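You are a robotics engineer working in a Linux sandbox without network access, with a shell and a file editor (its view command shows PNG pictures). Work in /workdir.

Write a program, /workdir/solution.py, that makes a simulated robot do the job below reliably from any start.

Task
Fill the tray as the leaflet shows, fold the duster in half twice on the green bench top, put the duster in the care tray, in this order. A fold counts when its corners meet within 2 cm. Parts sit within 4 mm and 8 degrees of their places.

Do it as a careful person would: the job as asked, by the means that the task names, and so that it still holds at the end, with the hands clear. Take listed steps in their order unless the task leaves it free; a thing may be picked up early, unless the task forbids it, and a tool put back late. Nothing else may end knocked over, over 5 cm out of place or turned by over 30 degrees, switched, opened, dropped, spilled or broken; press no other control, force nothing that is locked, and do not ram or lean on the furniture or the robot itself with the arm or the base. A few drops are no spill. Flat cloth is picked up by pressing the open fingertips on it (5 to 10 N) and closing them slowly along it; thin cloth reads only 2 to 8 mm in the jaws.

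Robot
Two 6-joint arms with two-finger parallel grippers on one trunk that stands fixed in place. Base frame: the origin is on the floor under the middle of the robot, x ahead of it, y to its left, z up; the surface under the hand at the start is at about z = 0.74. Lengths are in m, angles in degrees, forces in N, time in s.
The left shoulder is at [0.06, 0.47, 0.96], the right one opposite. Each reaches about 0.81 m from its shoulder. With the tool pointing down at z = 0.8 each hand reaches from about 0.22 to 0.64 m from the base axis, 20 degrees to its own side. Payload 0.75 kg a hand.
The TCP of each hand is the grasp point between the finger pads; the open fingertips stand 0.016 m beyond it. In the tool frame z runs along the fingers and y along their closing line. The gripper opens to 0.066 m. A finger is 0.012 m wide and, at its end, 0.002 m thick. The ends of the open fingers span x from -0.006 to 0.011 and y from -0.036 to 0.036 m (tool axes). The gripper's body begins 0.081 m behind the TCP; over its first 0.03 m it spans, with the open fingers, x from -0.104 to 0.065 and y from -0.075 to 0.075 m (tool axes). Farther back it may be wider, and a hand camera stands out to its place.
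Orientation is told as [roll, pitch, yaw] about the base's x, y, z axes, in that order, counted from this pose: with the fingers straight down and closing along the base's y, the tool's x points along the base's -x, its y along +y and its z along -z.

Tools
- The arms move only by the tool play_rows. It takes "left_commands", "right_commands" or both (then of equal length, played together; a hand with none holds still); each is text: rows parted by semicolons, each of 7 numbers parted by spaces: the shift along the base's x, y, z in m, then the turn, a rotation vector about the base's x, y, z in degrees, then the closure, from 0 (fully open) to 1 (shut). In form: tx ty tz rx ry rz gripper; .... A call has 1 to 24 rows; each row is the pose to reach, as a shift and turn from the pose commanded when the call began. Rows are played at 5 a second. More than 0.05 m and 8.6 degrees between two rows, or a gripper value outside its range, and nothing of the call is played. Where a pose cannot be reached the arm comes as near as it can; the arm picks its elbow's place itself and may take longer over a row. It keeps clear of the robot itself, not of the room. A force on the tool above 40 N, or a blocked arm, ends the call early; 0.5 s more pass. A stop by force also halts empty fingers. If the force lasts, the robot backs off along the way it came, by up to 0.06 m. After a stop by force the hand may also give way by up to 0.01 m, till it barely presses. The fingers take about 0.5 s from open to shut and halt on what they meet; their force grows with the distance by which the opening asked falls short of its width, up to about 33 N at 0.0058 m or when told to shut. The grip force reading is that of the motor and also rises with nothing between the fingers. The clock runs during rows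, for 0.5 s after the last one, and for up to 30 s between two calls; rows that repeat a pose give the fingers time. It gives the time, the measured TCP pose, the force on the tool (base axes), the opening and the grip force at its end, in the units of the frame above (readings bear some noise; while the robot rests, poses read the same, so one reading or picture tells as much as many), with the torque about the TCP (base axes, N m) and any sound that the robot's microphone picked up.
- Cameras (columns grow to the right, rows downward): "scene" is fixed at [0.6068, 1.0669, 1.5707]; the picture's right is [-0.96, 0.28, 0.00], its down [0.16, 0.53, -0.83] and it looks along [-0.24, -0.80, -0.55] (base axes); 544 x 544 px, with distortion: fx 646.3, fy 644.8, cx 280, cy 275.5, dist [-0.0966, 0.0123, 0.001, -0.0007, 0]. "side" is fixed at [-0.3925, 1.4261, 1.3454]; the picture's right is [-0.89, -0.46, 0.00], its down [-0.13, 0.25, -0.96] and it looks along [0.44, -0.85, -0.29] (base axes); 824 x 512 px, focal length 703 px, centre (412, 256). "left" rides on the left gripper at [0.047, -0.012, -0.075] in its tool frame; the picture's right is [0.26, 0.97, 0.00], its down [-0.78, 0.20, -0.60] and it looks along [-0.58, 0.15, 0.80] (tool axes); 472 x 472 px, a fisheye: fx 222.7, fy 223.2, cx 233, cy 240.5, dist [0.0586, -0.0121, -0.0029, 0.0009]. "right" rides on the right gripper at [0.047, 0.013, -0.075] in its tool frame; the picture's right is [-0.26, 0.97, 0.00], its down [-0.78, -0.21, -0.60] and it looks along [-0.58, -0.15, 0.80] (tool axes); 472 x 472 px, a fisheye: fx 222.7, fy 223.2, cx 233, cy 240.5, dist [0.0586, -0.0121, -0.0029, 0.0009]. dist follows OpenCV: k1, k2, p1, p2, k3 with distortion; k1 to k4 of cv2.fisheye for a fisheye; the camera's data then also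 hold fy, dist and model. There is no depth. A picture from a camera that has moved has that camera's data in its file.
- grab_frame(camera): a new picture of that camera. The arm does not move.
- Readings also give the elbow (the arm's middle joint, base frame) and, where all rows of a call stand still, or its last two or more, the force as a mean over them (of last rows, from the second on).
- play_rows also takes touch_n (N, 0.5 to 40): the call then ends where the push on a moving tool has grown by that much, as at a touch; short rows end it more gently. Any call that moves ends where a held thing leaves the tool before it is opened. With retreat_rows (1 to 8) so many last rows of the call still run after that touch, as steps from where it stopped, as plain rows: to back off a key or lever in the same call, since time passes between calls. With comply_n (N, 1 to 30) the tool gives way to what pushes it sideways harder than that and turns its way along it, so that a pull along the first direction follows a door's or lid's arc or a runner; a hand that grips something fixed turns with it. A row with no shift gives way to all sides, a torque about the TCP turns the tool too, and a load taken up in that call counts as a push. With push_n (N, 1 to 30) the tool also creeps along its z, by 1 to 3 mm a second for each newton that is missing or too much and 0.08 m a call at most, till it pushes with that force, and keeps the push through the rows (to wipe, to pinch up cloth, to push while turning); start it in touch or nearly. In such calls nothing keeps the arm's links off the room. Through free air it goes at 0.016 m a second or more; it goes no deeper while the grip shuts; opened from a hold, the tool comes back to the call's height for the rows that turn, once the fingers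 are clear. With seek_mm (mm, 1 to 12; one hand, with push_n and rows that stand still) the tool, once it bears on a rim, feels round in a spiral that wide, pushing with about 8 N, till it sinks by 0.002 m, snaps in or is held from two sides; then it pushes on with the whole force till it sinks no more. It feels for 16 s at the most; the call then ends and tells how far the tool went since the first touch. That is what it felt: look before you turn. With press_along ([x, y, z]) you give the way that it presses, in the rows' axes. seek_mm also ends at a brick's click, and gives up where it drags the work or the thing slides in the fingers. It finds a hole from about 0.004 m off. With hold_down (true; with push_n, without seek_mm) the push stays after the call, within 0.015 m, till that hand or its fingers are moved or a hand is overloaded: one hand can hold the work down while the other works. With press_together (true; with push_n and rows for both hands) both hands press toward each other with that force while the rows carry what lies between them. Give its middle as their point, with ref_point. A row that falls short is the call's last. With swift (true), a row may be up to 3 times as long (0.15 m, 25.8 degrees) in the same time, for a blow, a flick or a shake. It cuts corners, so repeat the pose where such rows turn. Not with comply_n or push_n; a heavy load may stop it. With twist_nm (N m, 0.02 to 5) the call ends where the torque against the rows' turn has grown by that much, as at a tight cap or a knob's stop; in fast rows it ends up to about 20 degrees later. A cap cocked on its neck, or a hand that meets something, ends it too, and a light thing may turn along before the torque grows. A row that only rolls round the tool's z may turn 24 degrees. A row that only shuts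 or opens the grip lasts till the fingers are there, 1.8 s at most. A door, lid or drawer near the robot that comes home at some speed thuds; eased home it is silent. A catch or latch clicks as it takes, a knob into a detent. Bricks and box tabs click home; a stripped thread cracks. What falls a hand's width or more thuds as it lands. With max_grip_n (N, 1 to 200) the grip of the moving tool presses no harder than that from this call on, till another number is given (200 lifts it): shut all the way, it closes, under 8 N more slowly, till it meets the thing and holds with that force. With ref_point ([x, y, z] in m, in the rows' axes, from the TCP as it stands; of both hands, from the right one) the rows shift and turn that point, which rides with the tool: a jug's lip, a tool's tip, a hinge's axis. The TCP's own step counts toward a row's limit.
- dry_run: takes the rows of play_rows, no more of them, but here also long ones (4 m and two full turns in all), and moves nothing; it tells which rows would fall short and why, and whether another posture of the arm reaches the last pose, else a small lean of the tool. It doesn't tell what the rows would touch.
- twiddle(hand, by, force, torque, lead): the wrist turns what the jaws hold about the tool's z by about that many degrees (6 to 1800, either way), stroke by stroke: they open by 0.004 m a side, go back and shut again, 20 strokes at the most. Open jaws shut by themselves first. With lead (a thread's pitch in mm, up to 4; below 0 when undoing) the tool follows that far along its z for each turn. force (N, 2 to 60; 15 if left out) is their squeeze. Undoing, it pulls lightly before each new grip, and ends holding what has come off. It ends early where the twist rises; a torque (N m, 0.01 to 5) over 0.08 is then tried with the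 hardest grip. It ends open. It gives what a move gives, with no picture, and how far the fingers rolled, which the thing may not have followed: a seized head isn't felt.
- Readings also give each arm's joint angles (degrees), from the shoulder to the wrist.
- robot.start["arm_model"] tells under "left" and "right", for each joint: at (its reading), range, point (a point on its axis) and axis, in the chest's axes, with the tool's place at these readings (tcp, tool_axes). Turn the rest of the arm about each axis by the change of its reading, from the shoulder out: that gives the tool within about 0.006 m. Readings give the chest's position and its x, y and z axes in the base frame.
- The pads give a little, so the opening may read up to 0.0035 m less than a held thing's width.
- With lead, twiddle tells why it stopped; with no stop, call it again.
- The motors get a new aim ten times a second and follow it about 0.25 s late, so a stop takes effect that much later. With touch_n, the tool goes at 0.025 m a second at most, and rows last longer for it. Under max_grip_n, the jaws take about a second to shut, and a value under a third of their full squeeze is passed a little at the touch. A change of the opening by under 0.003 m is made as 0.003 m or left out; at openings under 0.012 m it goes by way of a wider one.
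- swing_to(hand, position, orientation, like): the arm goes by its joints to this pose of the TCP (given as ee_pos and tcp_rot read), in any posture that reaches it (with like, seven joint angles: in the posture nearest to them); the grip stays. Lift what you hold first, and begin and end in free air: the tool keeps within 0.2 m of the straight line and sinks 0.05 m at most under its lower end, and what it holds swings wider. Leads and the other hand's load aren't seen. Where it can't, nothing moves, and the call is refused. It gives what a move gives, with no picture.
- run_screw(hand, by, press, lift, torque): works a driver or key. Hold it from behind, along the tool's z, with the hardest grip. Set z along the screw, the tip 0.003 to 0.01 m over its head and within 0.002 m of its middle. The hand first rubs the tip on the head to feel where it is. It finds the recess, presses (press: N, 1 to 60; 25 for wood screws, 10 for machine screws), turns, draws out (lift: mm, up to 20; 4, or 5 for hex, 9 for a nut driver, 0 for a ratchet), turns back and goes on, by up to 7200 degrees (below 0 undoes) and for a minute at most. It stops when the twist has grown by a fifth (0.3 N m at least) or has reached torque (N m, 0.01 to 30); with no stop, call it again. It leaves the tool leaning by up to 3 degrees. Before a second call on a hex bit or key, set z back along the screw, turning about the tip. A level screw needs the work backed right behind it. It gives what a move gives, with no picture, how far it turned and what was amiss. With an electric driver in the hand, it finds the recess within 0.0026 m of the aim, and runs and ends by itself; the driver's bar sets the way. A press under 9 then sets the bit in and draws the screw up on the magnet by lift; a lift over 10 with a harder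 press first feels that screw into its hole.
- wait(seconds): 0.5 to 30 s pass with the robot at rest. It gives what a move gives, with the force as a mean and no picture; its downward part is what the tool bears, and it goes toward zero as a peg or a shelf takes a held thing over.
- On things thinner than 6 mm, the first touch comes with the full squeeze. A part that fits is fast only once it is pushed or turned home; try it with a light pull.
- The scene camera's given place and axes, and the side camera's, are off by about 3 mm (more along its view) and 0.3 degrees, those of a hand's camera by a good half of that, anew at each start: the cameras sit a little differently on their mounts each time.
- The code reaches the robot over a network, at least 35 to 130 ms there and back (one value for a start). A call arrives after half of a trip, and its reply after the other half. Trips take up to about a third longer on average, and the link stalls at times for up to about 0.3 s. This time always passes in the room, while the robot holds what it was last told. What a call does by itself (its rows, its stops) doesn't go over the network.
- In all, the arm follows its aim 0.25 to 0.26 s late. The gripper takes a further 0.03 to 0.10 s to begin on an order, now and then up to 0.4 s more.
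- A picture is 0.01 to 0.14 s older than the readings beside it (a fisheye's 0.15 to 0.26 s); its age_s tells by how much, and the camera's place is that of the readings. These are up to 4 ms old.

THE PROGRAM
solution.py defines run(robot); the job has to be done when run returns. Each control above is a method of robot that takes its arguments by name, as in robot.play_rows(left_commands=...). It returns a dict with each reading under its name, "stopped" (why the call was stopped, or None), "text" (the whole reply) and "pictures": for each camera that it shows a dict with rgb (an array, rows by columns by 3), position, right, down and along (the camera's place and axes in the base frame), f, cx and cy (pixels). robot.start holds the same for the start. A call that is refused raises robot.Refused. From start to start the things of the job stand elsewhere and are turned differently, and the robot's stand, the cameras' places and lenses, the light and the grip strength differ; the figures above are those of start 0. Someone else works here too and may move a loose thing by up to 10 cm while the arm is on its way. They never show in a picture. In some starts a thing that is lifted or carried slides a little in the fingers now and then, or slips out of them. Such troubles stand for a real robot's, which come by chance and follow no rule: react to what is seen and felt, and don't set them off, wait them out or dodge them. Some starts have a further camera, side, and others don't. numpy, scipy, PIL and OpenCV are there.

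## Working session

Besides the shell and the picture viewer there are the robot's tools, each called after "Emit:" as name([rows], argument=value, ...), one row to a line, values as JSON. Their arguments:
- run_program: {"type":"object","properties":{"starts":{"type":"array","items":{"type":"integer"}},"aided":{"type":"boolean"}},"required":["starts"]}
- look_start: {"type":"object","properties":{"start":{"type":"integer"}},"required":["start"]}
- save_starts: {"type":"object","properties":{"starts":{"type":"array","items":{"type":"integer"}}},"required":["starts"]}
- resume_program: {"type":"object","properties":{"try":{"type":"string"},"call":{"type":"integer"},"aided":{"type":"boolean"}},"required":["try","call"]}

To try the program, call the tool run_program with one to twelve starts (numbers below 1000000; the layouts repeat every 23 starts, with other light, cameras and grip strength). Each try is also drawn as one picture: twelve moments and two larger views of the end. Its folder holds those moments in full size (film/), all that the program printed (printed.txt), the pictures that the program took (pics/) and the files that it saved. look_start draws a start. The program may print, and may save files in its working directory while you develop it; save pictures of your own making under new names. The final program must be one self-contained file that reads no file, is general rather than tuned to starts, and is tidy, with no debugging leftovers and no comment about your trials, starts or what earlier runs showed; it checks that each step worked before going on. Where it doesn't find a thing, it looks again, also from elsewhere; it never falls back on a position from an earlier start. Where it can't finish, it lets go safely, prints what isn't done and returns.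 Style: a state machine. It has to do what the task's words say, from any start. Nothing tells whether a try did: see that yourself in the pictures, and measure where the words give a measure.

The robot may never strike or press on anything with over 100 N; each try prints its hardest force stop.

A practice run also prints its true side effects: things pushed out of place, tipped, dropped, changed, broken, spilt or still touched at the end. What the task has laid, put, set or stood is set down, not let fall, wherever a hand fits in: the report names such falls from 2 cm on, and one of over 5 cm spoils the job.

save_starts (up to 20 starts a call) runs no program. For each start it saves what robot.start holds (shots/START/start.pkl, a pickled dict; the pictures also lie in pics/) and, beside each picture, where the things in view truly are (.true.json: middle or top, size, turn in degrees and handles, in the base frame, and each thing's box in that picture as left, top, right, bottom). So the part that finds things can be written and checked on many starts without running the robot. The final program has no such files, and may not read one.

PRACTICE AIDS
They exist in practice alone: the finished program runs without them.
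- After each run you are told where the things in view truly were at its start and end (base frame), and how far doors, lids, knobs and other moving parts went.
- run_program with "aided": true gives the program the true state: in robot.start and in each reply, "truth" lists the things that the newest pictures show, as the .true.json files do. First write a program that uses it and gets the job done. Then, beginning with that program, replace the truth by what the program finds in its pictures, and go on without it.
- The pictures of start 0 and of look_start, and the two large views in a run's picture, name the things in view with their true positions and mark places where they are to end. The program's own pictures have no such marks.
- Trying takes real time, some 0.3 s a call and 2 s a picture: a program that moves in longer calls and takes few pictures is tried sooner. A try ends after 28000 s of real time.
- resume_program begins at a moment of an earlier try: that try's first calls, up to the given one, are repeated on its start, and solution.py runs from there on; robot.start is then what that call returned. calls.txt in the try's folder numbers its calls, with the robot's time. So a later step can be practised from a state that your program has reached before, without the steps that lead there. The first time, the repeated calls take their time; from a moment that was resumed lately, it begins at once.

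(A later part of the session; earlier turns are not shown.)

```bash
cd /workdir && ls . src dev runs && wc -l src/*.py dev/*.py && cat src/s1_core.py
```

```text
.:
dev
pics
runs
shots
solution.py
src
start0

dev:
__pycache__
a.png
all.py
b.png
base.py
build.sh
cl.py
cx.py
data.py
e1.py
e2.py
e3.py
e4.py
e5.py
e6.py
e7.py
e8.py
e9.py
ed.py
ev.py
exp_c1.py
exp_c2.py
exp_c3.py
exp_cal.py
exp_f1.py
exp_p1.py
fit0.pkl
fit0.py
fit1.py
fit2.py
harness.py
lg.sh
m0.png
m1.png
m2.png
m3.png
mock.py
montage.py
pins.py
replay.py
rs.py
sh.py
show.py
sol.py
t1.py
t10.py
t11.py
t12.py
t13.py
t14.py
t15.py
t16.py
t17.py
t18.py
t19.py
t2.py
t20.py
t21.py
t3.py
t4.py
t5.py
t6.py
t7.py
t8.py
t9.py
theta.pkl
tones.pkl
tones2.pkl
tops.py
trayviews.pkl
use.sh
zoom.py

runs:
003_start0
004_start0
004_start10
004_start3
005_start0
005_start6
006_start0
006_start14
006_start3
006_start6
007_start0
007_start14
007_start3
008_start0
009_start0
009_start10
009_start3
010_start0
010_start10
010_start3
011_start0
011_start1
011_start10
011_start11
012_start10
012_start11
012_start12
012_start15
012_start16
012_start2
012_start20
012_start3
012_start4
012_start5
012_start7
012_start9
013_start1
014_start0
014_start12
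014_start13
014_start16
014_start18
014_start2
014_start5
014_start9
015_start5
016_start5
017_start2
018_start2
019_start2
020_start12
021_start12
022_start12
023_start12
024_start12
025_start12

src:
s1_core.py
s1b_shapes.py
s2_body.py
s3_site.py
s3b_outline.py
s4_parts.py
s5_cloth.py
s9_main.py
   206 src/s1_core.py
   204 src/s1b_shapes.py
   454 src/s2_body.py
   133 src/s3_site.py
    76 src/s3b_outline.py
   286 src/s4_parts.py
   163 src/s5_cloth.py
    31 src/s9_main.py
    16 dev/all.py
   118 dev/base.py
    51 dev/cl.py
    53 dev/cx.py
    42 dev/data.py
    18 dev/e1.py
    35 dev/e2.py
    19 dev/e3.py
    20 dev/e4.py
    16 dev/e5.py
    47 dev/e6.py
    46 dev/e7.py
    28 dev/e8.py
    41 dev/e9.py
     9 dev/ed.py
    44 dev/ev.py
    23 dev/exp_c1.py
    47 dev/exp_c2.py
    33 dev/exp_c3.py
    23 dev/exp_cal.py
    46 dev/exp_f1.py
    44 dev/exp_p1.py
    91 dev/fit0.py
    28 dev/fit1.py
    23 dev/fit2.py
    21 dev/harness.py
    25 dev/mock.py
    17 dev/montage.py
    23 dev/pins.py
    32 dev/replay.py
    41 dev/rs.py
    18 dev/sh.py
    12 dev/show.py
  1553 dev/sol.py
    22 dev/t1.py
    33 dev/t10.py
    30 dev/t11.py
    29 dev/t12.py
    15 dev/t13.py
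     9 dev/t14.py
    14 dev/t15.py
    16 dev/t16.py
    53 dev/t17.py
    15 dev/t18.py
    18 dev/t19.py
    27 dev/t2.py
    29 dev/t20.py
    19 dev/t21.py
    19 dev/t3.py
    12 dev/t4.py
    20 dev/t5.py
    22 dev/t6.py
    19 dev/t7.py
    22 dev/t8.py
    39 dev/t9.py
    49 dev/tops.py
    10 dev/zoom.py
  4797 total
from enum import Enum, auto

import cv2
import numpy as np
from scipy.spatial.transform import Rotation

BENCH_Z = 0.74
FULL_OPEN = 0.066
TIP = 0.016                       # the fingertips stand this far beyond the TCP
UP = np.array([0.0, 0.0, 1.0])
FINGERS_DOWN = np.diag([-1.0, 1.0, -1.0])


class Setback(Exception):
    """A step did not work; the state machine decides what comes next."""


# ---------------------------------------------------------------- geometry

def unit(v):
    v = np.asarray(v, float)
    return v / (np.linalg.norm(v, axis=-1, keepdims=True) + 1e-12)


def dist(a, b):
    return float(np.linalg.norm(np.subtract(a, b)))


def heading(v):
    return float(np.degrees(np.arctan2(v[1], v[0])))


def along(angle):
    return np.array([np.cos(np.radians(angle)), np.sin(np.radians(angle)), 0.0])


def wrap(angle, period=360):
    return (angle + period / 2) % period - period / 2


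def at(xy, height=0.0):
    """The point so high above the bench."""
    return np.array([xy[0], xy[1], BENCH_Z + height])


def turn(vector):
    return Rotation.from_rotvec(vector, degrees=True).as_matrix()


def turn_vector(rot):
    return Rotation.from_matrix(rot).as_rotvec(degrees=True)


def pose(pos, rot=np.eye(3)):
    frame = np.eye(4)
    frame[:3, :3], frame[:3, 3] = rot, pos
    return frame


def apply(frame, points):
    return np.asarray(points) @ frame[:3, :3].T + frame[:3, 3]


def inverse(frame):
    return pose(-frame[:3, :3].T @ frame[:3, 3], frame[:3, :3].T)


def shifted(frame, shift):
    return pose(frame[:3, 3] + shift, frame[:3, :3])


def raised(frame, height):
    """The frame, lifted if it is lower than so much above the bench."""
    return shifted(frame, UP * max(0.0, BENCH_Z + height - frame[2, 3]))


def tilt(frame):
    return float(np.degrees(np.arccos(np.clip(frame[2, 2], -1, 1))))


def from_line(points, start, end):
    """How far these points are from a stretch of line."""
    run = np.subtract(end, start)
    share = np.clip((points - start) @ run / (run @ run + 1e-12), 0, 1)
    return np.linalg.norm(points - start - share[..., None] * run, axis=-1)


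def nudged(frame, step):
    """The frame shifted (m) and turned about its own origin (degrees)."""
    return pose(frame[:3, 3] + step[:3], turn(step[3:]) @ frame[:3, :3])


def offset(start, end):
    """The step that nudges start into end."""
    return np.r_[end[:3, 3] - start[:3, 3], turn_vector(end[:3, :3] @ start[:3, :3].T)]


def tool(pos, yaw=0.0, lean=0.0, toward=None):
    """A TCP pose with the fingers down, their tips leaning toward a heading."""
    axis = along((yaw if toward is None else toward) - 90)
    return pose(pos, turn(lean * axis) @ turn(yaw * UP) @ FINGERS_DOWN)


# ---------------------------------------------------------------- the arms

class Arm:
    """Kinematics of one arm, with a model of how the true hand lies off its readings.

    The model's terms: six joint offsets, four sags under gravity, an offset of the tool and one of the shoulder."""

    JOINTS = [0, 1, 3, 4, 5, 6]
    LONGEST = 0.582               # from shoulder to wrist, with some bend left in the elbow
    SPREAD = np.array([1.3, 1.0, 1.0, 4.0, 2.0, 2.5] + [1.2] * 4
                      + [0.003] * 3 + [0.3, 0.3, 0.5] + [0.002] * 3 + [0.3] * 3)

    def __init__(self, side, start):
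        model = start["arm_model"][side]
        chest = pose(start["chest position"], np.array(start["chest axes"]).T)
        self.side = side
        self.axis = unit(np.array(model["axis"])[self.JOINTS] @ chest[:3, :3].T)
        self.point = apply(chest, np.array(model["point"])[self.JOINTS])
        self.zero = np.array(model["at"])[self.JOINTS]
        self.range = np.array(model["range"])[self.JOINTS]
        self.home = chest @ pose(model["tcp"], Rotation.from_matrix(np.array(model["tool_axes"]).T).as_matrix())
        self.shoulder = self.point[1]
        self.errors = np.zeros(len(self.SPREAD))
        self.camera_shift = np.zeros(3)
        self.bench_tone = None    # the bench's colour in this hand's camera
        self.aim_width = start[side + "_gripper_width"]
        self.read(start)

    def read(self, reply):
        side = self.side
        rot = Rotation.from_euler("xyz", reply[side + "_tcp_rot"], degrees=True).as_matrix()
        self.reading = pose(reply[side + "_ee_pos"], rot @ FINGERS_DOWN)
        self.joints = np.array(reply[side + "_joint angles"])[self.JOINTS]
        self.width = reply[side + "_gripper_width"]
        self.force = np.array(reply[side + "_ft_force"])
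        self.torque = np.array(reply[side + "_torque"])

    def chain(self, joints):
        """The TCP pose, and each joint's axis and a point on it."""
        rot, shift, axes, points = np.eye(3), np.zeros(3), [], []
        for axis, point, step in zip(self.axis, self.point, turn(self.axis * (joints - self.zero)[:, None])):
            axes.append(rot @ axis)
            points.append(rot @ point + shift)
            shift = shift + rot @ (point - step @ point)
            rot = rot @ step
        return pose(shift, rot) @ self.home, np.array(axes), np.array(points)

    @staticmethod
    def jacobian(tcp, axes, points):
        return np.vstack([np.radians(np.cross(axes, tcp[:3, 3] - points)).T, axes.T])

    def correction(self, joints):
        """The transform from read to true poses in this posture, and its slope by the model's terms."""
        tcp, axes, points = self.chain(joints)
        e = self.errors
        lever = np.einsum("ij,ij->i", np.cross(tcp[:3, 3] - points[1:5], -UP), axes[1:5])
        true, axes, points = self.chain(joints + e[:6] + np.r_[0, e[6:10] * lever, 0])
        stand = pose(self.shoulder + e[16:19], turn(e[19:])) @ pose(-self.shoulder)
        true = stand @ true @ pose(e[10:13], turn(e[13:16]))
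        by_joint = self.jacobian(true, axes, points)
        by_stand = np.eye(6)
        by_stand[:3, 3:] = np.radians(np.cross(np.eye(3), true[:3, 3] - self.shoulder)).T
        slope = np.hstack([by_joint, by_joint[:, 1:5] * lever, np.kron(np.eye(2), true[:3, :3]), by_stand])
        return true @ inverse(tcp), slope

    @property
    def pose(self):
        return self.correction(self.joints)[0] @ self.reading

    @property
    def pos(self):
        return self.pose[:3, 3]

    def solve(self, target, joints):
        """Joint angles for a read pose, found from a nearby posture."""
        for _ in range(25):
            tcp, axes, points = self.chain(joints)
            weight = np.array([200.0] * 3 + [1.0] * 3)
            miss = offset(tcp, target) * weight
            if np.abs(miss).max() < 0.02:
                break
            slope = self.jacobian(tcp, axes, points) * weight[:, None]
            step = np.linalg.solve(slope.T @ slope + 1e-3 * np.eye(6), slope.T @ miss)
            joints = joints + step * min(1, 25 / np.abs(step).max())
        return joints

    def as_read(self, target, joints):
        """The reading at which the hand truly stands at target, and the joint angles there."""
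        aim = target
        for _ in range(2):
            joints = self.solve(aim, joints)
            aim = inverse(self.correction(joints)[0]) @ target
        return aim, joints

    def azimuth(self, pos):
        return heading(np.subtract(pos[:2], self.shoulder[:2]))

    def stretch(self, target):
        """How far the wrist is from the shoulder."""
        return dist(apply(target, [0, 0, -0.2]), self.shoulder)

    def reaches(self, target):
        return self.stretch(target) < self.LONGEST
```

```bash
cd /workdir && cat src/s2_body.py
```

```text
# ---------------------------------------------------------------- pictures

def sample(image, pixels):
    if not pixels.size:
        return np.zeros(pixels.shape[:-1] + image.shape[2:], image.dtype)
    flat = np.asarray(pixels, np.float32).reshape(len(pixels), -1, 2)
    return cv2.remap(image, flat, None, cv2.INTER_LINEAR).reshape(pixels.shape[:-1] + image.shape[2:])


class Fit:
    """A thing's pose as a picture shows it. root and rest are the picture's evidence: |root @ step - rest| is least."""

    def __init__(self, shape, frame, root, rest, found, share):
        self.shape, self.frame, self.root, self.rest, self.found, self.share = shape, frame, root, rest, found, share
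        self.rate = 0.0

    @property
    def pos(self):
        return self.frame[:3, 3]

    def good(self, share=0.55, found=20):
        return self.share >= share and self.found >= found


class Picture:
    """A fisheye picture of a hand camera. Its frame has x to the right, y down and z along the view."""

    def __init__(self, shot, arm):
        self.rgb = shot["rgb"].astype(np.float32)
        self.focal = np.array([shot["f"], shot["fy"]])
        self.middle = np.array([shot["cx"], shot["cy"]])
        self.bend = np.array(shot["dist"], float)
        axes = Rotation.from_matrix(np.array([shot["right"], shot["down"], shot["along"]]).T).as_matrix()
        self.mount = shifted(inverse(arm.reading) @ pose(shot["position"], axes), arm.camera_shift)
        self.arm, self.reading, self.joints, self.width = arm, arm.reading, arm.joints, arm.width
        self.place(arm.pose)
        self.tones = self.colour_tones()
        self.maps = {}
        self.open = np.zeros(self.rgb.shape[:2], np.uint8)
        cv2.circle(self.open, tuple(self.middle.astype(int)), int(1.15 * self.focal[0]), 1, -1)
        self.open[int(0.88 * len(self.open)):] = self.open[:3] = self.open[:, :3] = self.open[:, -3:] = 0
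        self.whole = self.open.copy()
        fingers = Fingers(self.width)
        for points in fingers.both(fingers.WEDGE) + fingers.both(fingers.KNUCKLE):
            self.hide(apply(self.hand, points))
        self.clear = self.open.copy()

    def colour_tones(self):
        logs = np.log(cv2.GaussianBlur(self.rgb, (0, 0), 0.8) + 8)
        tones = np.dstack([logs[..., 0] - logs[..., 1], logs[..., 2] - logs[..., 1], logs[..., 1]])
        few = tones[::4, ::4].reshape(-1, 3)
        green = few[(few[:, 0] < -0.1) & (few[:, 1] < 0.03) & (few[:, 1] > -0.35) & (few[:, 2] > 4.2)]
        if len(green) > 1500 or (self.arm.bench_tone is None and len(green)):
            self.arm.bench_tone = np.r_[np.median(green[:, :2], axis=0), np.percentile(green[:, 2], 70)].astype(np.float32)
        return tones if self.arm.bench_tone is None else tones - self.arm.bench_tone

    def like(self, colour):
        if colour not in self.maps:
            self.maps[colour] = likeness(self.tones, colour)
        return self.maps[colour]

    def place(self, hand):
        """Takes the picture as made with the TCP at this pose."""
        self.hand = hand
        self.frame = hand @ self.mount
        self.pos = self.frame[:3, 3]

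    def stretch(self, angle):
        return np.polyval(np.r_[self.bend[::-1], 1.0], angle * angle)

    def pixels(self, points):
        q = (np.asarray(points) - self.pos) @ self.frame[:3, :3]
        side = np.hypot(q[..., 0], q[..., 1]) + 1e-12
        angle = np.minimum(np.arctan2(side, q[..., 2]), 1.6)
        return q[..., :2] * (angle * self.stretch(angle) / side)[..., None] * self.focal + self.middle

    def rays(self, pixels):
        m = (np.asarray(pixels, float) - self.middle) / self.focal
        angle = radius = np.linalg.norm(m, axis=-1) + 1e-12
        for _ in range(5):
            angle = radius / self.stretch(angle)
        q = np.concatenate([m * (np.sin(angle) / radius)[..., None], np.cos(angle)[..., None]], axis=-1)
        return q @ self.frame[:3, :3].T

    def ground(self, pixels, height=0.0):
        """Where these pixels' rays are so high above the bench."""
        rays = self.rays(pixels)
        return self.pos + rays * ((BENCH_Z + height - self.pos[2]) / np.minimum(rays[..., 2], -0.05))[..., None]

    def hide(self, points):
        """Leaves out of account what the convex hull of these points covers."""
        way = unit(points - self.pos)
        view = unit(way.mean(axis=0))
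        side = unit(np.cross(view, self.frame[:3, 0] + [0, 0, 0.1]))
        flat = way @ np.array([side, np.cross(view, side)]).T / np.maximum(way @ view, 0.05)[:, None]
        hull = points[cv2.convexHull(flat.astype(np.float32), returnPoints=False)[:, 0]]
        outline = hull[:, None] + (np.roll(hull, -1, axis=0) - hull)[:, None] * np.linspace(0, 1, 8)[:, None]
        outline = [self.pixels(outline.reshape(-1, 3)).round().astype(np.int32)]
        cv2.fillPoly(self.open, outline, 0)
        cv2.polylines(self.open, outline, True, 0, 5)

    def sees(self, points):
        return sample(self.open, self.pixels(np.atleast_2d(points))) > 0

    def match(self, edges, reach, mask):
        """Looks for each edge within reach (px) of where it should be: its pixel, its normal and whether it is there."""
        pixels = self.pixels(edges.points)
        tangent = unit(self.pixels(edges.points + 1e-4 * edges.tangents) - pixels)
        normal = tangent[:, ::-1] * [1, -1]
        normal *= np.sign(((self.pixels(edges.points + 1e-4 * edges.across) - pixels) * normal).sum(1))[:, None]
        steps = np.arange(-reach - 3.5, reach + 3.6, 0.5)
        line = pixels[:, None] + steps[:, None] * normal[:, None]
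        profile = sum(sample(self.rgb, line + side * tangent[:, None]) for side in (-1, 0, 1)) / 3
        change = np.linalg.norm(profile[:, 7:-3] - profile[:, 3:-7], axis=2)
        tones, clear, steps = sample(self.tones, line), sample(mask, line) > 0, steps[5:-5]
        before, after = tones[:, :-10], tones[:, 10:]
        known = (edges.after != ANY)[:, None]
        fitting = likeness(before, edges.before[:, None]) * np.where(
            known, likeness(after, edges.after[:, None]), 1 - 0.8 * likeness(after, edges.before[:, None]))
        peak = (change >= np.roll(change, 1, axis=1)) & (change >= np.roll(change, -1, axis=1))
        score = np.minimum(change, 20 + 0.2 * change) * (0.15 + fitting) * peak * clear[:, 5:-5] * np.exp(-0.5 * (steps / reach) ** 2)
        best = score[:, 2:-2].argmax(axis=1) + 2
        rows, near = np.arange(len(best))[:, None], best[:, None] + np.arange(-2, 3)
        weight = change[rows, near] - change[rows, near].min(axis=1, keepdims=True) + 1e-6
        shift = (weight * steps[near]).sum(axis=1) / weight.sum(axis=1)
        return pixels + shift[:, None] * normal, normal, score[rows[:, 0], best] > 3.5

    def fit(self, shape, guess, spread, reaches=(4, 3, 2), mask=None):
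        """Lays the shape's edges on the picture's. spread: how far off the guess may be, in its own axes."""
        mask = self.open if mask is None else mask
        frame, spread = guess, np.array(spread, float)
        prior = np.kron(np.eye(2), guess[:3, :3].T) / spread[:, None]
        for reach in reaches:
            edges = shape.edges(apply(inverse(frame), self.pos))
            edges = edges.only(sample(mask, self.pixels(apply(frame, edges.points))) > 0)
            if len(edges.points) < 10:
                break
            targets, normals, there = self.match(edges.moved(frame), reach, mask)
            if there.sum() < 8:
                break
            own, targets, normals = edges.points[there], targets[there], normals[there]
            for _ in range(3):
                points = apply(frame, own)
                moved = self.pixels(points + 1e-5 * np.vstack([np.zeros(3), np.eye(3)])[:, None])
                miss = ((targets - moved[0]) * normals).sum(axis=1)
                slope = ((moved[1:] - moved[0]) * normals).sum(axis=2).T / 1e-5
                slope = np.hstack([slope, np.radians(np.cross(points - frame[:3, 3], slope))])
                weight = 1 / np.sqrt(1 + (3 * miss / reach) ** 2) / (0.12 * np.sqrt(len(miss)))
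                step = np.linalg.lstsq(np.vstack([slope * weight[:, None], prior]),
                                       np.r_[miss * weight, prior @ offset(frame, guess)], rcond=None)[0]
                frame, miss = nudged(frame, step), miss - slope @ step
        else:
            basis, root = np.linalg.qr(slope * weight[:, None])
            found = int((np.abs(miss) < 1.0).sum())
            return Fit(shape, frame, root, basis.T @ (miss * weight), found, found / len(there))
        return Fit(shape, guess, np.zeros((6, 6)), np.zeros(6), 0, 0.0)

    def camera_shift(self):
        """How far the camera sits off its stated place, as the open fingers show it; None if they don't."""
        fit = self.fit(Fingers(self.width), self.hand, [0.003] * 3 + [0.01] * 3, (10, 6, 3, 2), self.whole)
        return self.arm.camera_shift - apply(inverse(self.hand), fit.pos) if fit.good(0.75) else None

    def rate(self, shape, frame, shifts, margin):
        """How well the colours on both sides of its edges suit the shape at each of these shifts."""
        edges = shape.edges(apply(inverse(frame), self.pos)).moved(frame)
        edges = edges.only(slice(None, None, len(edges.points) // 60 + 1))
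        across = unit(np.cross(edges.tangents, edges.points - self.pos))
        across *= margin * np.sign((across * edges.across).sum(axis=1))[:, None]
        first, second = (self.pixels(edges.points + side * across + shifts[:, None]) for side in (-1, 1))
        before, after = sample(self.tones, first), sample(self.tones, second)
        beyond = np.maximum(likeness(after, COLOUR["bench"]), 0.5 - 0.5 * likeness(after, edges.before))
        suits = likeness(before, edges.before) * np.where(edges.after == ANY, beyond, likeness(after, edges.after))
        clear = (sample(self.open, first) > 0) & (sample(self.open, second) > 0)
        return (suits * clear).sum(axis=1) / (0.75 * clear.sum(axis=1) + 0.25 * len(across))

    def fit_part(self, part, guess, slack):
        fit = self.fit(part, guess, slack)
        fit.rate = self.rate(part, fit.frame, np.zeros((1, 3)), max(0.0015, 2 * dist(fit.pos, self.pos) / self.focal[0]))[0]
        return fit

    def search(self, part, stances, where, slack):
        """All parts of a kind that the picture shows, best first.

        stances: the poses to try, at x = y = 0; where: tells for points on the bench whether to look there."""
        rows, columns = np.nonzero(((self.like(part.key_colour) > 0.4) & (self.open > 0))[::2, ::2])
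        candidates = []
        for stance in stances:
            key = apply(stance, UP * part.key_height)
            seeds = self.ground(np.c_[columns, rows] * 2, key[2] - BENCH_Z)[:, :2] - key[:2]
            seeds = seeds[where(seeds)]
            tiles = np.floor(seeds / 0.05)
            for tile in np.unique(tiles, axis=0):
                some = seeds[(tiles == tile).all(axis=1)]
                low, high = some.min(axis=0) - 0.008, some.max(axis=0) + 0.008
                frame = shifted(stance, np.r_[(low + high) / 2, 0])
                margin = max(0.002, 2 * dist(frame[:3, 3], self.pos) / self.focal[0])
                grid = np.stack(np.meshgrid(*(np.arange(-h, h, margin) for h in (high - low) / 2), [0.0]), axis=-1).reshape(-1, 3)
                rates = self.rate(part, frame, grid, margin)
                candidates.append((rates.max(), shifted(frame, grid[rates.argmax()])))
        fits = []
        for rate, frame in sorted(candidates, key=lambda c: -c[0])[:8]:
            middle = apply(frame, UP * part.height / 2)
            if rate > 0.7 * part.least and all(dist(middle, apply(f.frame, UP * part.height / 2)) > 1.8 * part.radius for f in fits):
                fit = self.fit_part(part, frame, slack)
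                if fit.good(0.45) and fit.rate > part.least:
                    fits.append(fit)
        return sorted(fits, key=lambda f: -f.rate * f.share)

    def scan(self, shape, frames, reach, step):
        """The best rated pose of a large shape, among these frames shifted by up to reach in x and y."""
        grid = np.stack(np.meshgrid(*(np.arange(-r, r + 1e-6, step) for r in reach), [0.0]), axis=-1).reshape(-1, 3)
        rates = np.array([self.rate(shape, frame, grid, step) for frame in frames])
        which, where = np.unravel_index(rates.argmax(), rates.shape)
        return shifted(frames[which], grid[where])

    def fit_tray(self, guess):
        """The tray, if it is at the guess or was only pushed a little."""
        fit = self.fit(TRAY, guess, [0.005, 0.005, 0.0015, 0.5, 0.5, 2], (8, 5, 3, 2))
        if not fit.good(0.75, 35):
            rough = self.scan(TRAY, [nudged(guess, np.r_[np.zeros(5), yaw]) for yaw in (-3, 0, 3)], (0.024, 0.024), 0.003)
            fit = self.fit(TRAY, rough, [0.005, 0.005, 0.003, 1, 1, 2], (8, 5, 3, 2))
        return fit if fit.good(0.7, 35) else None

    def find_tray(self):
        rows, columns = np.nonzero(((self.like(COLOUR["wood"]) > 0.5) & (self.open > 0))[::4, ::4])
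        spots = self.ground(np.c_[columns, rows] * 4, 0.01)
        spots = spots[(spots[:, 0] > 0.25) & (spots[:, 0] < 0.62) & (np.abs(spots[:, 1] - self.pos[1]) < 0.4)]
        if len(spots) < 60:
            return None
        frames = [pose(at(np.median(spots, axis=0)), turn(UP * yaw)) for yaw in range(-24, 25, 6)]
        rough = self.scan(TRAY, frames, (0.14, 0.14), 0.014)
        rough = self.scan(TRAY, [nudged(rough, np.r_[np.zeros(5), yaw]) for yaw in (-4, -2, 0, 2, 4)], (0.018, 0.018), 0.006)
        fit = self.fit(TRAY, rough, [0.01, 0.01, 0.01, 4, 4, 3], (10, 8, 6, 4, 3, 2))
        return fit if fit.good(0.6, 50) else None

    def find_bench_edge(self):
        frames = [pose(at((0.25, self.pos[1])), turn(UP * yaw)) for yaw in range(-12, 13, 2)]
        fit = self.fit(BENCH, self.scan(BENCH, frames, (0.12, 0), 0.005), [0.01, 1e-4, 1e-4, 0.01, 0.01, 3], (6, 4, 2))
        return fit if fit.good(0.6, 30) else None


# ---------------------------------------------------------------- calibration

class Mark:
    """A thing at rest on the bench."""

    def __init__(self, shape, frame):
        self.shape = shape
        self.frame = pose(at(frame[:3, 3]), turn(UP * heading(frame[:3, 0])))
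        self.first = self.frame
        self.quality = 0.0

    @property
    def pos(self):
        return self.frame[:3, 3]


class Atlas:
    """Fits the arms' models and the things' places together, so that all pictures of resting things agree."""

    JITTER = np.array([0.0007] * 3 + [0.15] * 3)     # what the arms' models leave unexplained
    GATE = 30

    def __init__(self, arms):
        self.arms = arms
        self.terms = len(Arm.SPREAD)
        self.marks, self.views = [], []
        self.doubt = np.diag(np.tile(Arm.SPREAD, 2) ** 2)

    def hand(self, view):
        correction, slope = view["arm"].correction(view["joints"])
        return correction @ view["reading"], slope

    def evidence(self, view, sightings):
        """For each sighting: its misses, and their slopes by all unknowns and by the hand's pose."""
        hand, by_terms = self.hand(view)
        camera = hand @ view["mount"]
        first = self.terms * self.arms.index(view["arm"])
        for mark, seen, root, rest in sightings:
            seen, root = camera @ seen, root @ np.kron(np.eye(2), camera[:3, :3].T)
            by_hand = -root.copy()
            by_hand[:, 3:] -= root[:, :3] @ np.radians(np.cross(np.eye(3), seen[:3, 3] - hand[:3, 3])).T
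            slope = np.zeros((6, len(self.doubt)))
            slope[:, first:first + self.terms] = by_hand @ by_terms
            place = 2 * self.terms + 3 * self.marks.index(mark)
            slope[:, place:place + 3] = root[:, [0, 1, 5]]
            yield root @ offset(seen, mark.frame) - rest, slope, by_hand * self.JITTER

    def solve(self, rounds):
        for _ in range(rounds):
            loose = [[0.1, 0.1, 0.01 if isinstance(mark.shape, Round) else 10] for mark in self.marks]
            spread = np.concatenate([Arm.SPREAD] * 2 + loose)
            state = np.concatenate([arm.errors for arm in self.arms] + [offset(m.first, m.frame)[[0, 1, 5]] for m in self.marks])
            normal, pull = np.diag(1 / spread ** 2), -state / spread ** 2
            for view in self.views:
                if view["sightings"]:
                    miss, slope, jitter = (np.concatenate(c) for c in zip(*self.evidence(view, view["sightings"])))
                    weight = np.linalg.inv(np.diag(np.repeat(view["distrust"], 6)) + jitter @ jitter.T)
                    normal, pull = normal + slope.T @ weight @ slope, pull - slope.T @ weight @ miss
                    view["last"] = miss, slope, weight
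            self.doubt = np.linalg.inv(normal)
            step = self.doubt @ pull
            for view in self.views:
                if view["sightings"]:
                    miss, slope, weight = view["last"]
                    left = (weight @ (miss + slope @ step)).reshape(-1, 6) * np.array(view["distrust"])[:, None]
                    view["distrust"] = list(1 + (left ** 2).sum(axis=1) / 6)
            for i, arm in enumerate(self.arms):
                arm.errors = arm.errors + step[i * self.terms:(i + 1) * self.terms]
            for mark, (x, y, yaw) in zip(self.marks, step[2 * self.terms:].reshape(-1, 3)):
                mark.frame = nudged(mark.frame, np.array([x, y, 0, 0, 0, yaw]))

    def surprise(self, view, sighting):
        miss, slope, jitter = next(self.evidence(view, [sighting]))
        return miss @ np.linalg.solve(np.eye(6) + jitter @ jitter.T + slope @ self.doubt @ slope.T, miss)

    def add(self, picture, fits, known):
        """Takes in a picture's fits and gives the mark of each: one of the known ones, or a new one.

        The picture and the fits are moved to where the models now put them."""
        view = dict(arm=picture.arm, joints=picture.joints, reading=picture.reading, mount=picture.mount, sightings=[], distrust=[])
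        self.views.append(view)
        to_camera, axes = inverse(picture.frame), np.kron(np.eye(2), picture.frame[:3, :3])
        marks = {}
        for batch in ([f for f in fits if f.shape is not STICK], [f for f in fits if f.shape is STICK]):
            for fit in batch:
                seen = (to_camera @ fit.frame, fit.root @ axes, fit.rest)
                rated = [(self.surprise(view, (m, *seen)), m) for m in known if m.shape is fit.shape and m not in marks.values()]
                surprise, mark = min(rated, key=lambda r: r[0], default=(np.inf, None))
                if surprise > self.GATE:
                    mark = Mark(fit.shape, self.hand(view)[0] @ picture.mount @ seen[0])
                    self.marks.append(mark)
                    self.doubt = np.pad(self.doubt, (0, 3))
                mark.quality, marks[fit] = max(mark.quality, fit.rate * fit.share), mark
                view["sightings"].append((mark, *seen))
                view["distrust"].append(1.0)
            if batch:
                self.solve(3 if len(self.views) < 12 else 1)
        picture.place(self.hand(view)[0])
        for fit in fits:
            fit.frame = picture.frame @ to_camera @ fit.frame
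        return [marks[fit] for fit in fits]


# ---------------------------------------------------------------- motion

class Body:
    """Moves both arms. All poses are true ones, as far as the arms' models know them."""

    def __init__(self, robot):
        self.robot = robot
        self.left, self.right = Arm("left", robot.start), Arm("right", robot.start)
        self.arms = (self.left, self.right)

    def call(self, control, **arguments):
        try:
            reply = getattr(self.robot, control)(**arguments)
        except self.robot.Refused as refusal:
            raise Setback(f"{control} was refused: {refusal}")
        if "left_ee_pos" in reply:
            for arm in self.arms:
                arm.read(reply)
        return reply

    def picture(self, arm):
        return Picture(self.call("grab_frame", camera=arm.side)["pictures"][arm.side], arm)

    def play(self, rows, **options):
        """Plays rows of (read pose, opening) for each arm; tells why they ended early, if they did."""
        origin = {arm: arm.reading for arm in rows}
        for first in range(0, len(next(iter(rows.values()))), 24):
            commands = {}
            for arm, steps in rows.items():
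                steps = steps[first:first + 24]
                numbers = [np.r_[offset(origin[arm], frame), np.clip(1 - width / FULL_OPEN, 0, 1)] for frame, width in steps]
                commands[arm.side + "_commands"] = ";".join(" ".join(f"{x:.5f}" for x in row) for row in numbers)
                origin[arm], arm.aim_width = steps[-1]
            reply = self.call("play_rows", **commands, **options)
            short = [f"{key}: {why}" for key, why in reply.items() if "out of reach" in key]
            if reply["stopped"] or short:
                return reply["stopped"] or short[0]
        return None

    def move(self, paths, step=0.04, swing=8.0, rest=0, **options):
        """Takes each arm through its waypoints, all in step. A waypoint is a pose, or a pose and an opening."""
        legs = {}
        for arm, waypoints in paths.items():
            joints, width, legs[arm] = arm.joints, arm.aim_width, [(arm.reading, arm.aim_width)]
            for waypoint in waypoints:
                target, width = waypoint if isinstance(waypoint, tuple) else (waypoint, width)
                frame, joints = arm.as_read(target, joints)
                legs[arm].append((frame, width))
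        rows = {arm: [] for arm in paths}
        for i in range(len(next(iter(paths.values())))):
            steps = {arm: offset(legs[arm][i][0], legs[arm][i + 1][0]) for arm in paths}
            count = int(max(max(dist(s[:3], 0) / step, dist(s[3:], 0) / swing) for s in steps.values())) + 1
            for arm in paths:
                (frame, width), last_width = legs[arm][i], legs[arm][i + 1][1]
                for share in np.arange(1, count + 1) / count:
                    rows[arm].append((nudged(frame, share * steps[arm]), width + share * (last_width - width)))
        return self.play({arm: steps + steps[-1:] * rest for arm, steps in rows.items()}, **options)

    def go(self, paths, **options):
        """A move that has to come to its end."""
        stop = self.move(paths, **options)
        if stop:
            raise Setback(stop)

    def shift(self, steps, **options):
        """Plays steps as they are, counted from the present command."""
        return self.play({arm: [(nudged(arm.reading, np.r_[step, 0, 0, 0][:6]), arm.aim_width) for step in rows]
                          for arm, rows in steps.items()}, **options)

    def grip(self, widths, rest=1, **options):
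        return self.play({arm: [(arm.reading, width)] * (1 + rest) for arm, width in widths.items()}, **options)

    def travel(self, arm, target, width=FULL_OPEN, level=0.145):
        """Takes an empty hand up, across and down."""
        self.go({arm: [raised(arm.pose, level), (raised(target, level), width), target]}, rest=1)

    def park(self, arm):
        """Takes a hand out of the other one's way."""
        side = np.sign(arm.shoulder[1])
        place = tool(at((0.33, 0.47 * side), 0.24))
        if dist(arm.pos, place[:3, 3]) > 0.05:
            self.travel(arm, place)

    def other(self, arm):
        return self.left if arm is self.right else self.right

    def can_reach(self, arm, target):
        step = offset(arm.reading, arm.as_read(target, arm.joints)[0])
        row = " ".join(f"{x:.5f}" for x in np.r_[step, 1 - arm.aim_width / FULL_OPEN])
        return "every row is in reach" in self.call("dry_run", **{arm.side + "_commands": row})

    def come_down(self, arm, target, within=0.0008, tries=6):
        """Comes to the target from above, and again till it is hit.

        Friction leaves the same rest each time if every joint comes from the same side."""
        out = along(arm.azimuth(arm.pos))
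        aside = np.r_[0.006 * out + 0.006 * np.cross(UP, out), -2.5 * out + 3 * UP]
        for attempt in range(tries):
            miss = offset(arm.pose, target)
            if attempt and dist(miss[:2], 0) < within + 0.0001 * attempt and abs(miss[2]) < 0.0025:
                break
            miss = offset(arm.reading, arm.as_read(target, arm.joints)[0]) * (0.8 if attempt > 1 else 1)
            course = [(0.6, 0.024), (1, 0.036), (1, 0.036), (0.6, 0.03), (0.25, 0.024), (0, 0.018), (0, 0.012), (0, 0.008), (0, 0.004), (0, 0)]
            first = max(1, int(np.ceil(max(dist(miss[:3], 0) / 0.02, dist(miss[3:], 0) / 4))))
            rows = [np.r_[0, 0, rise, 0, 0, 0] + aside * share + miss for share, rise in course]
            stop = self.shift({arm: [rows[0] * (i + 1) / first for i in range(first)] + rows[1:]})
            if stop:
                raise Setback(stop)
```

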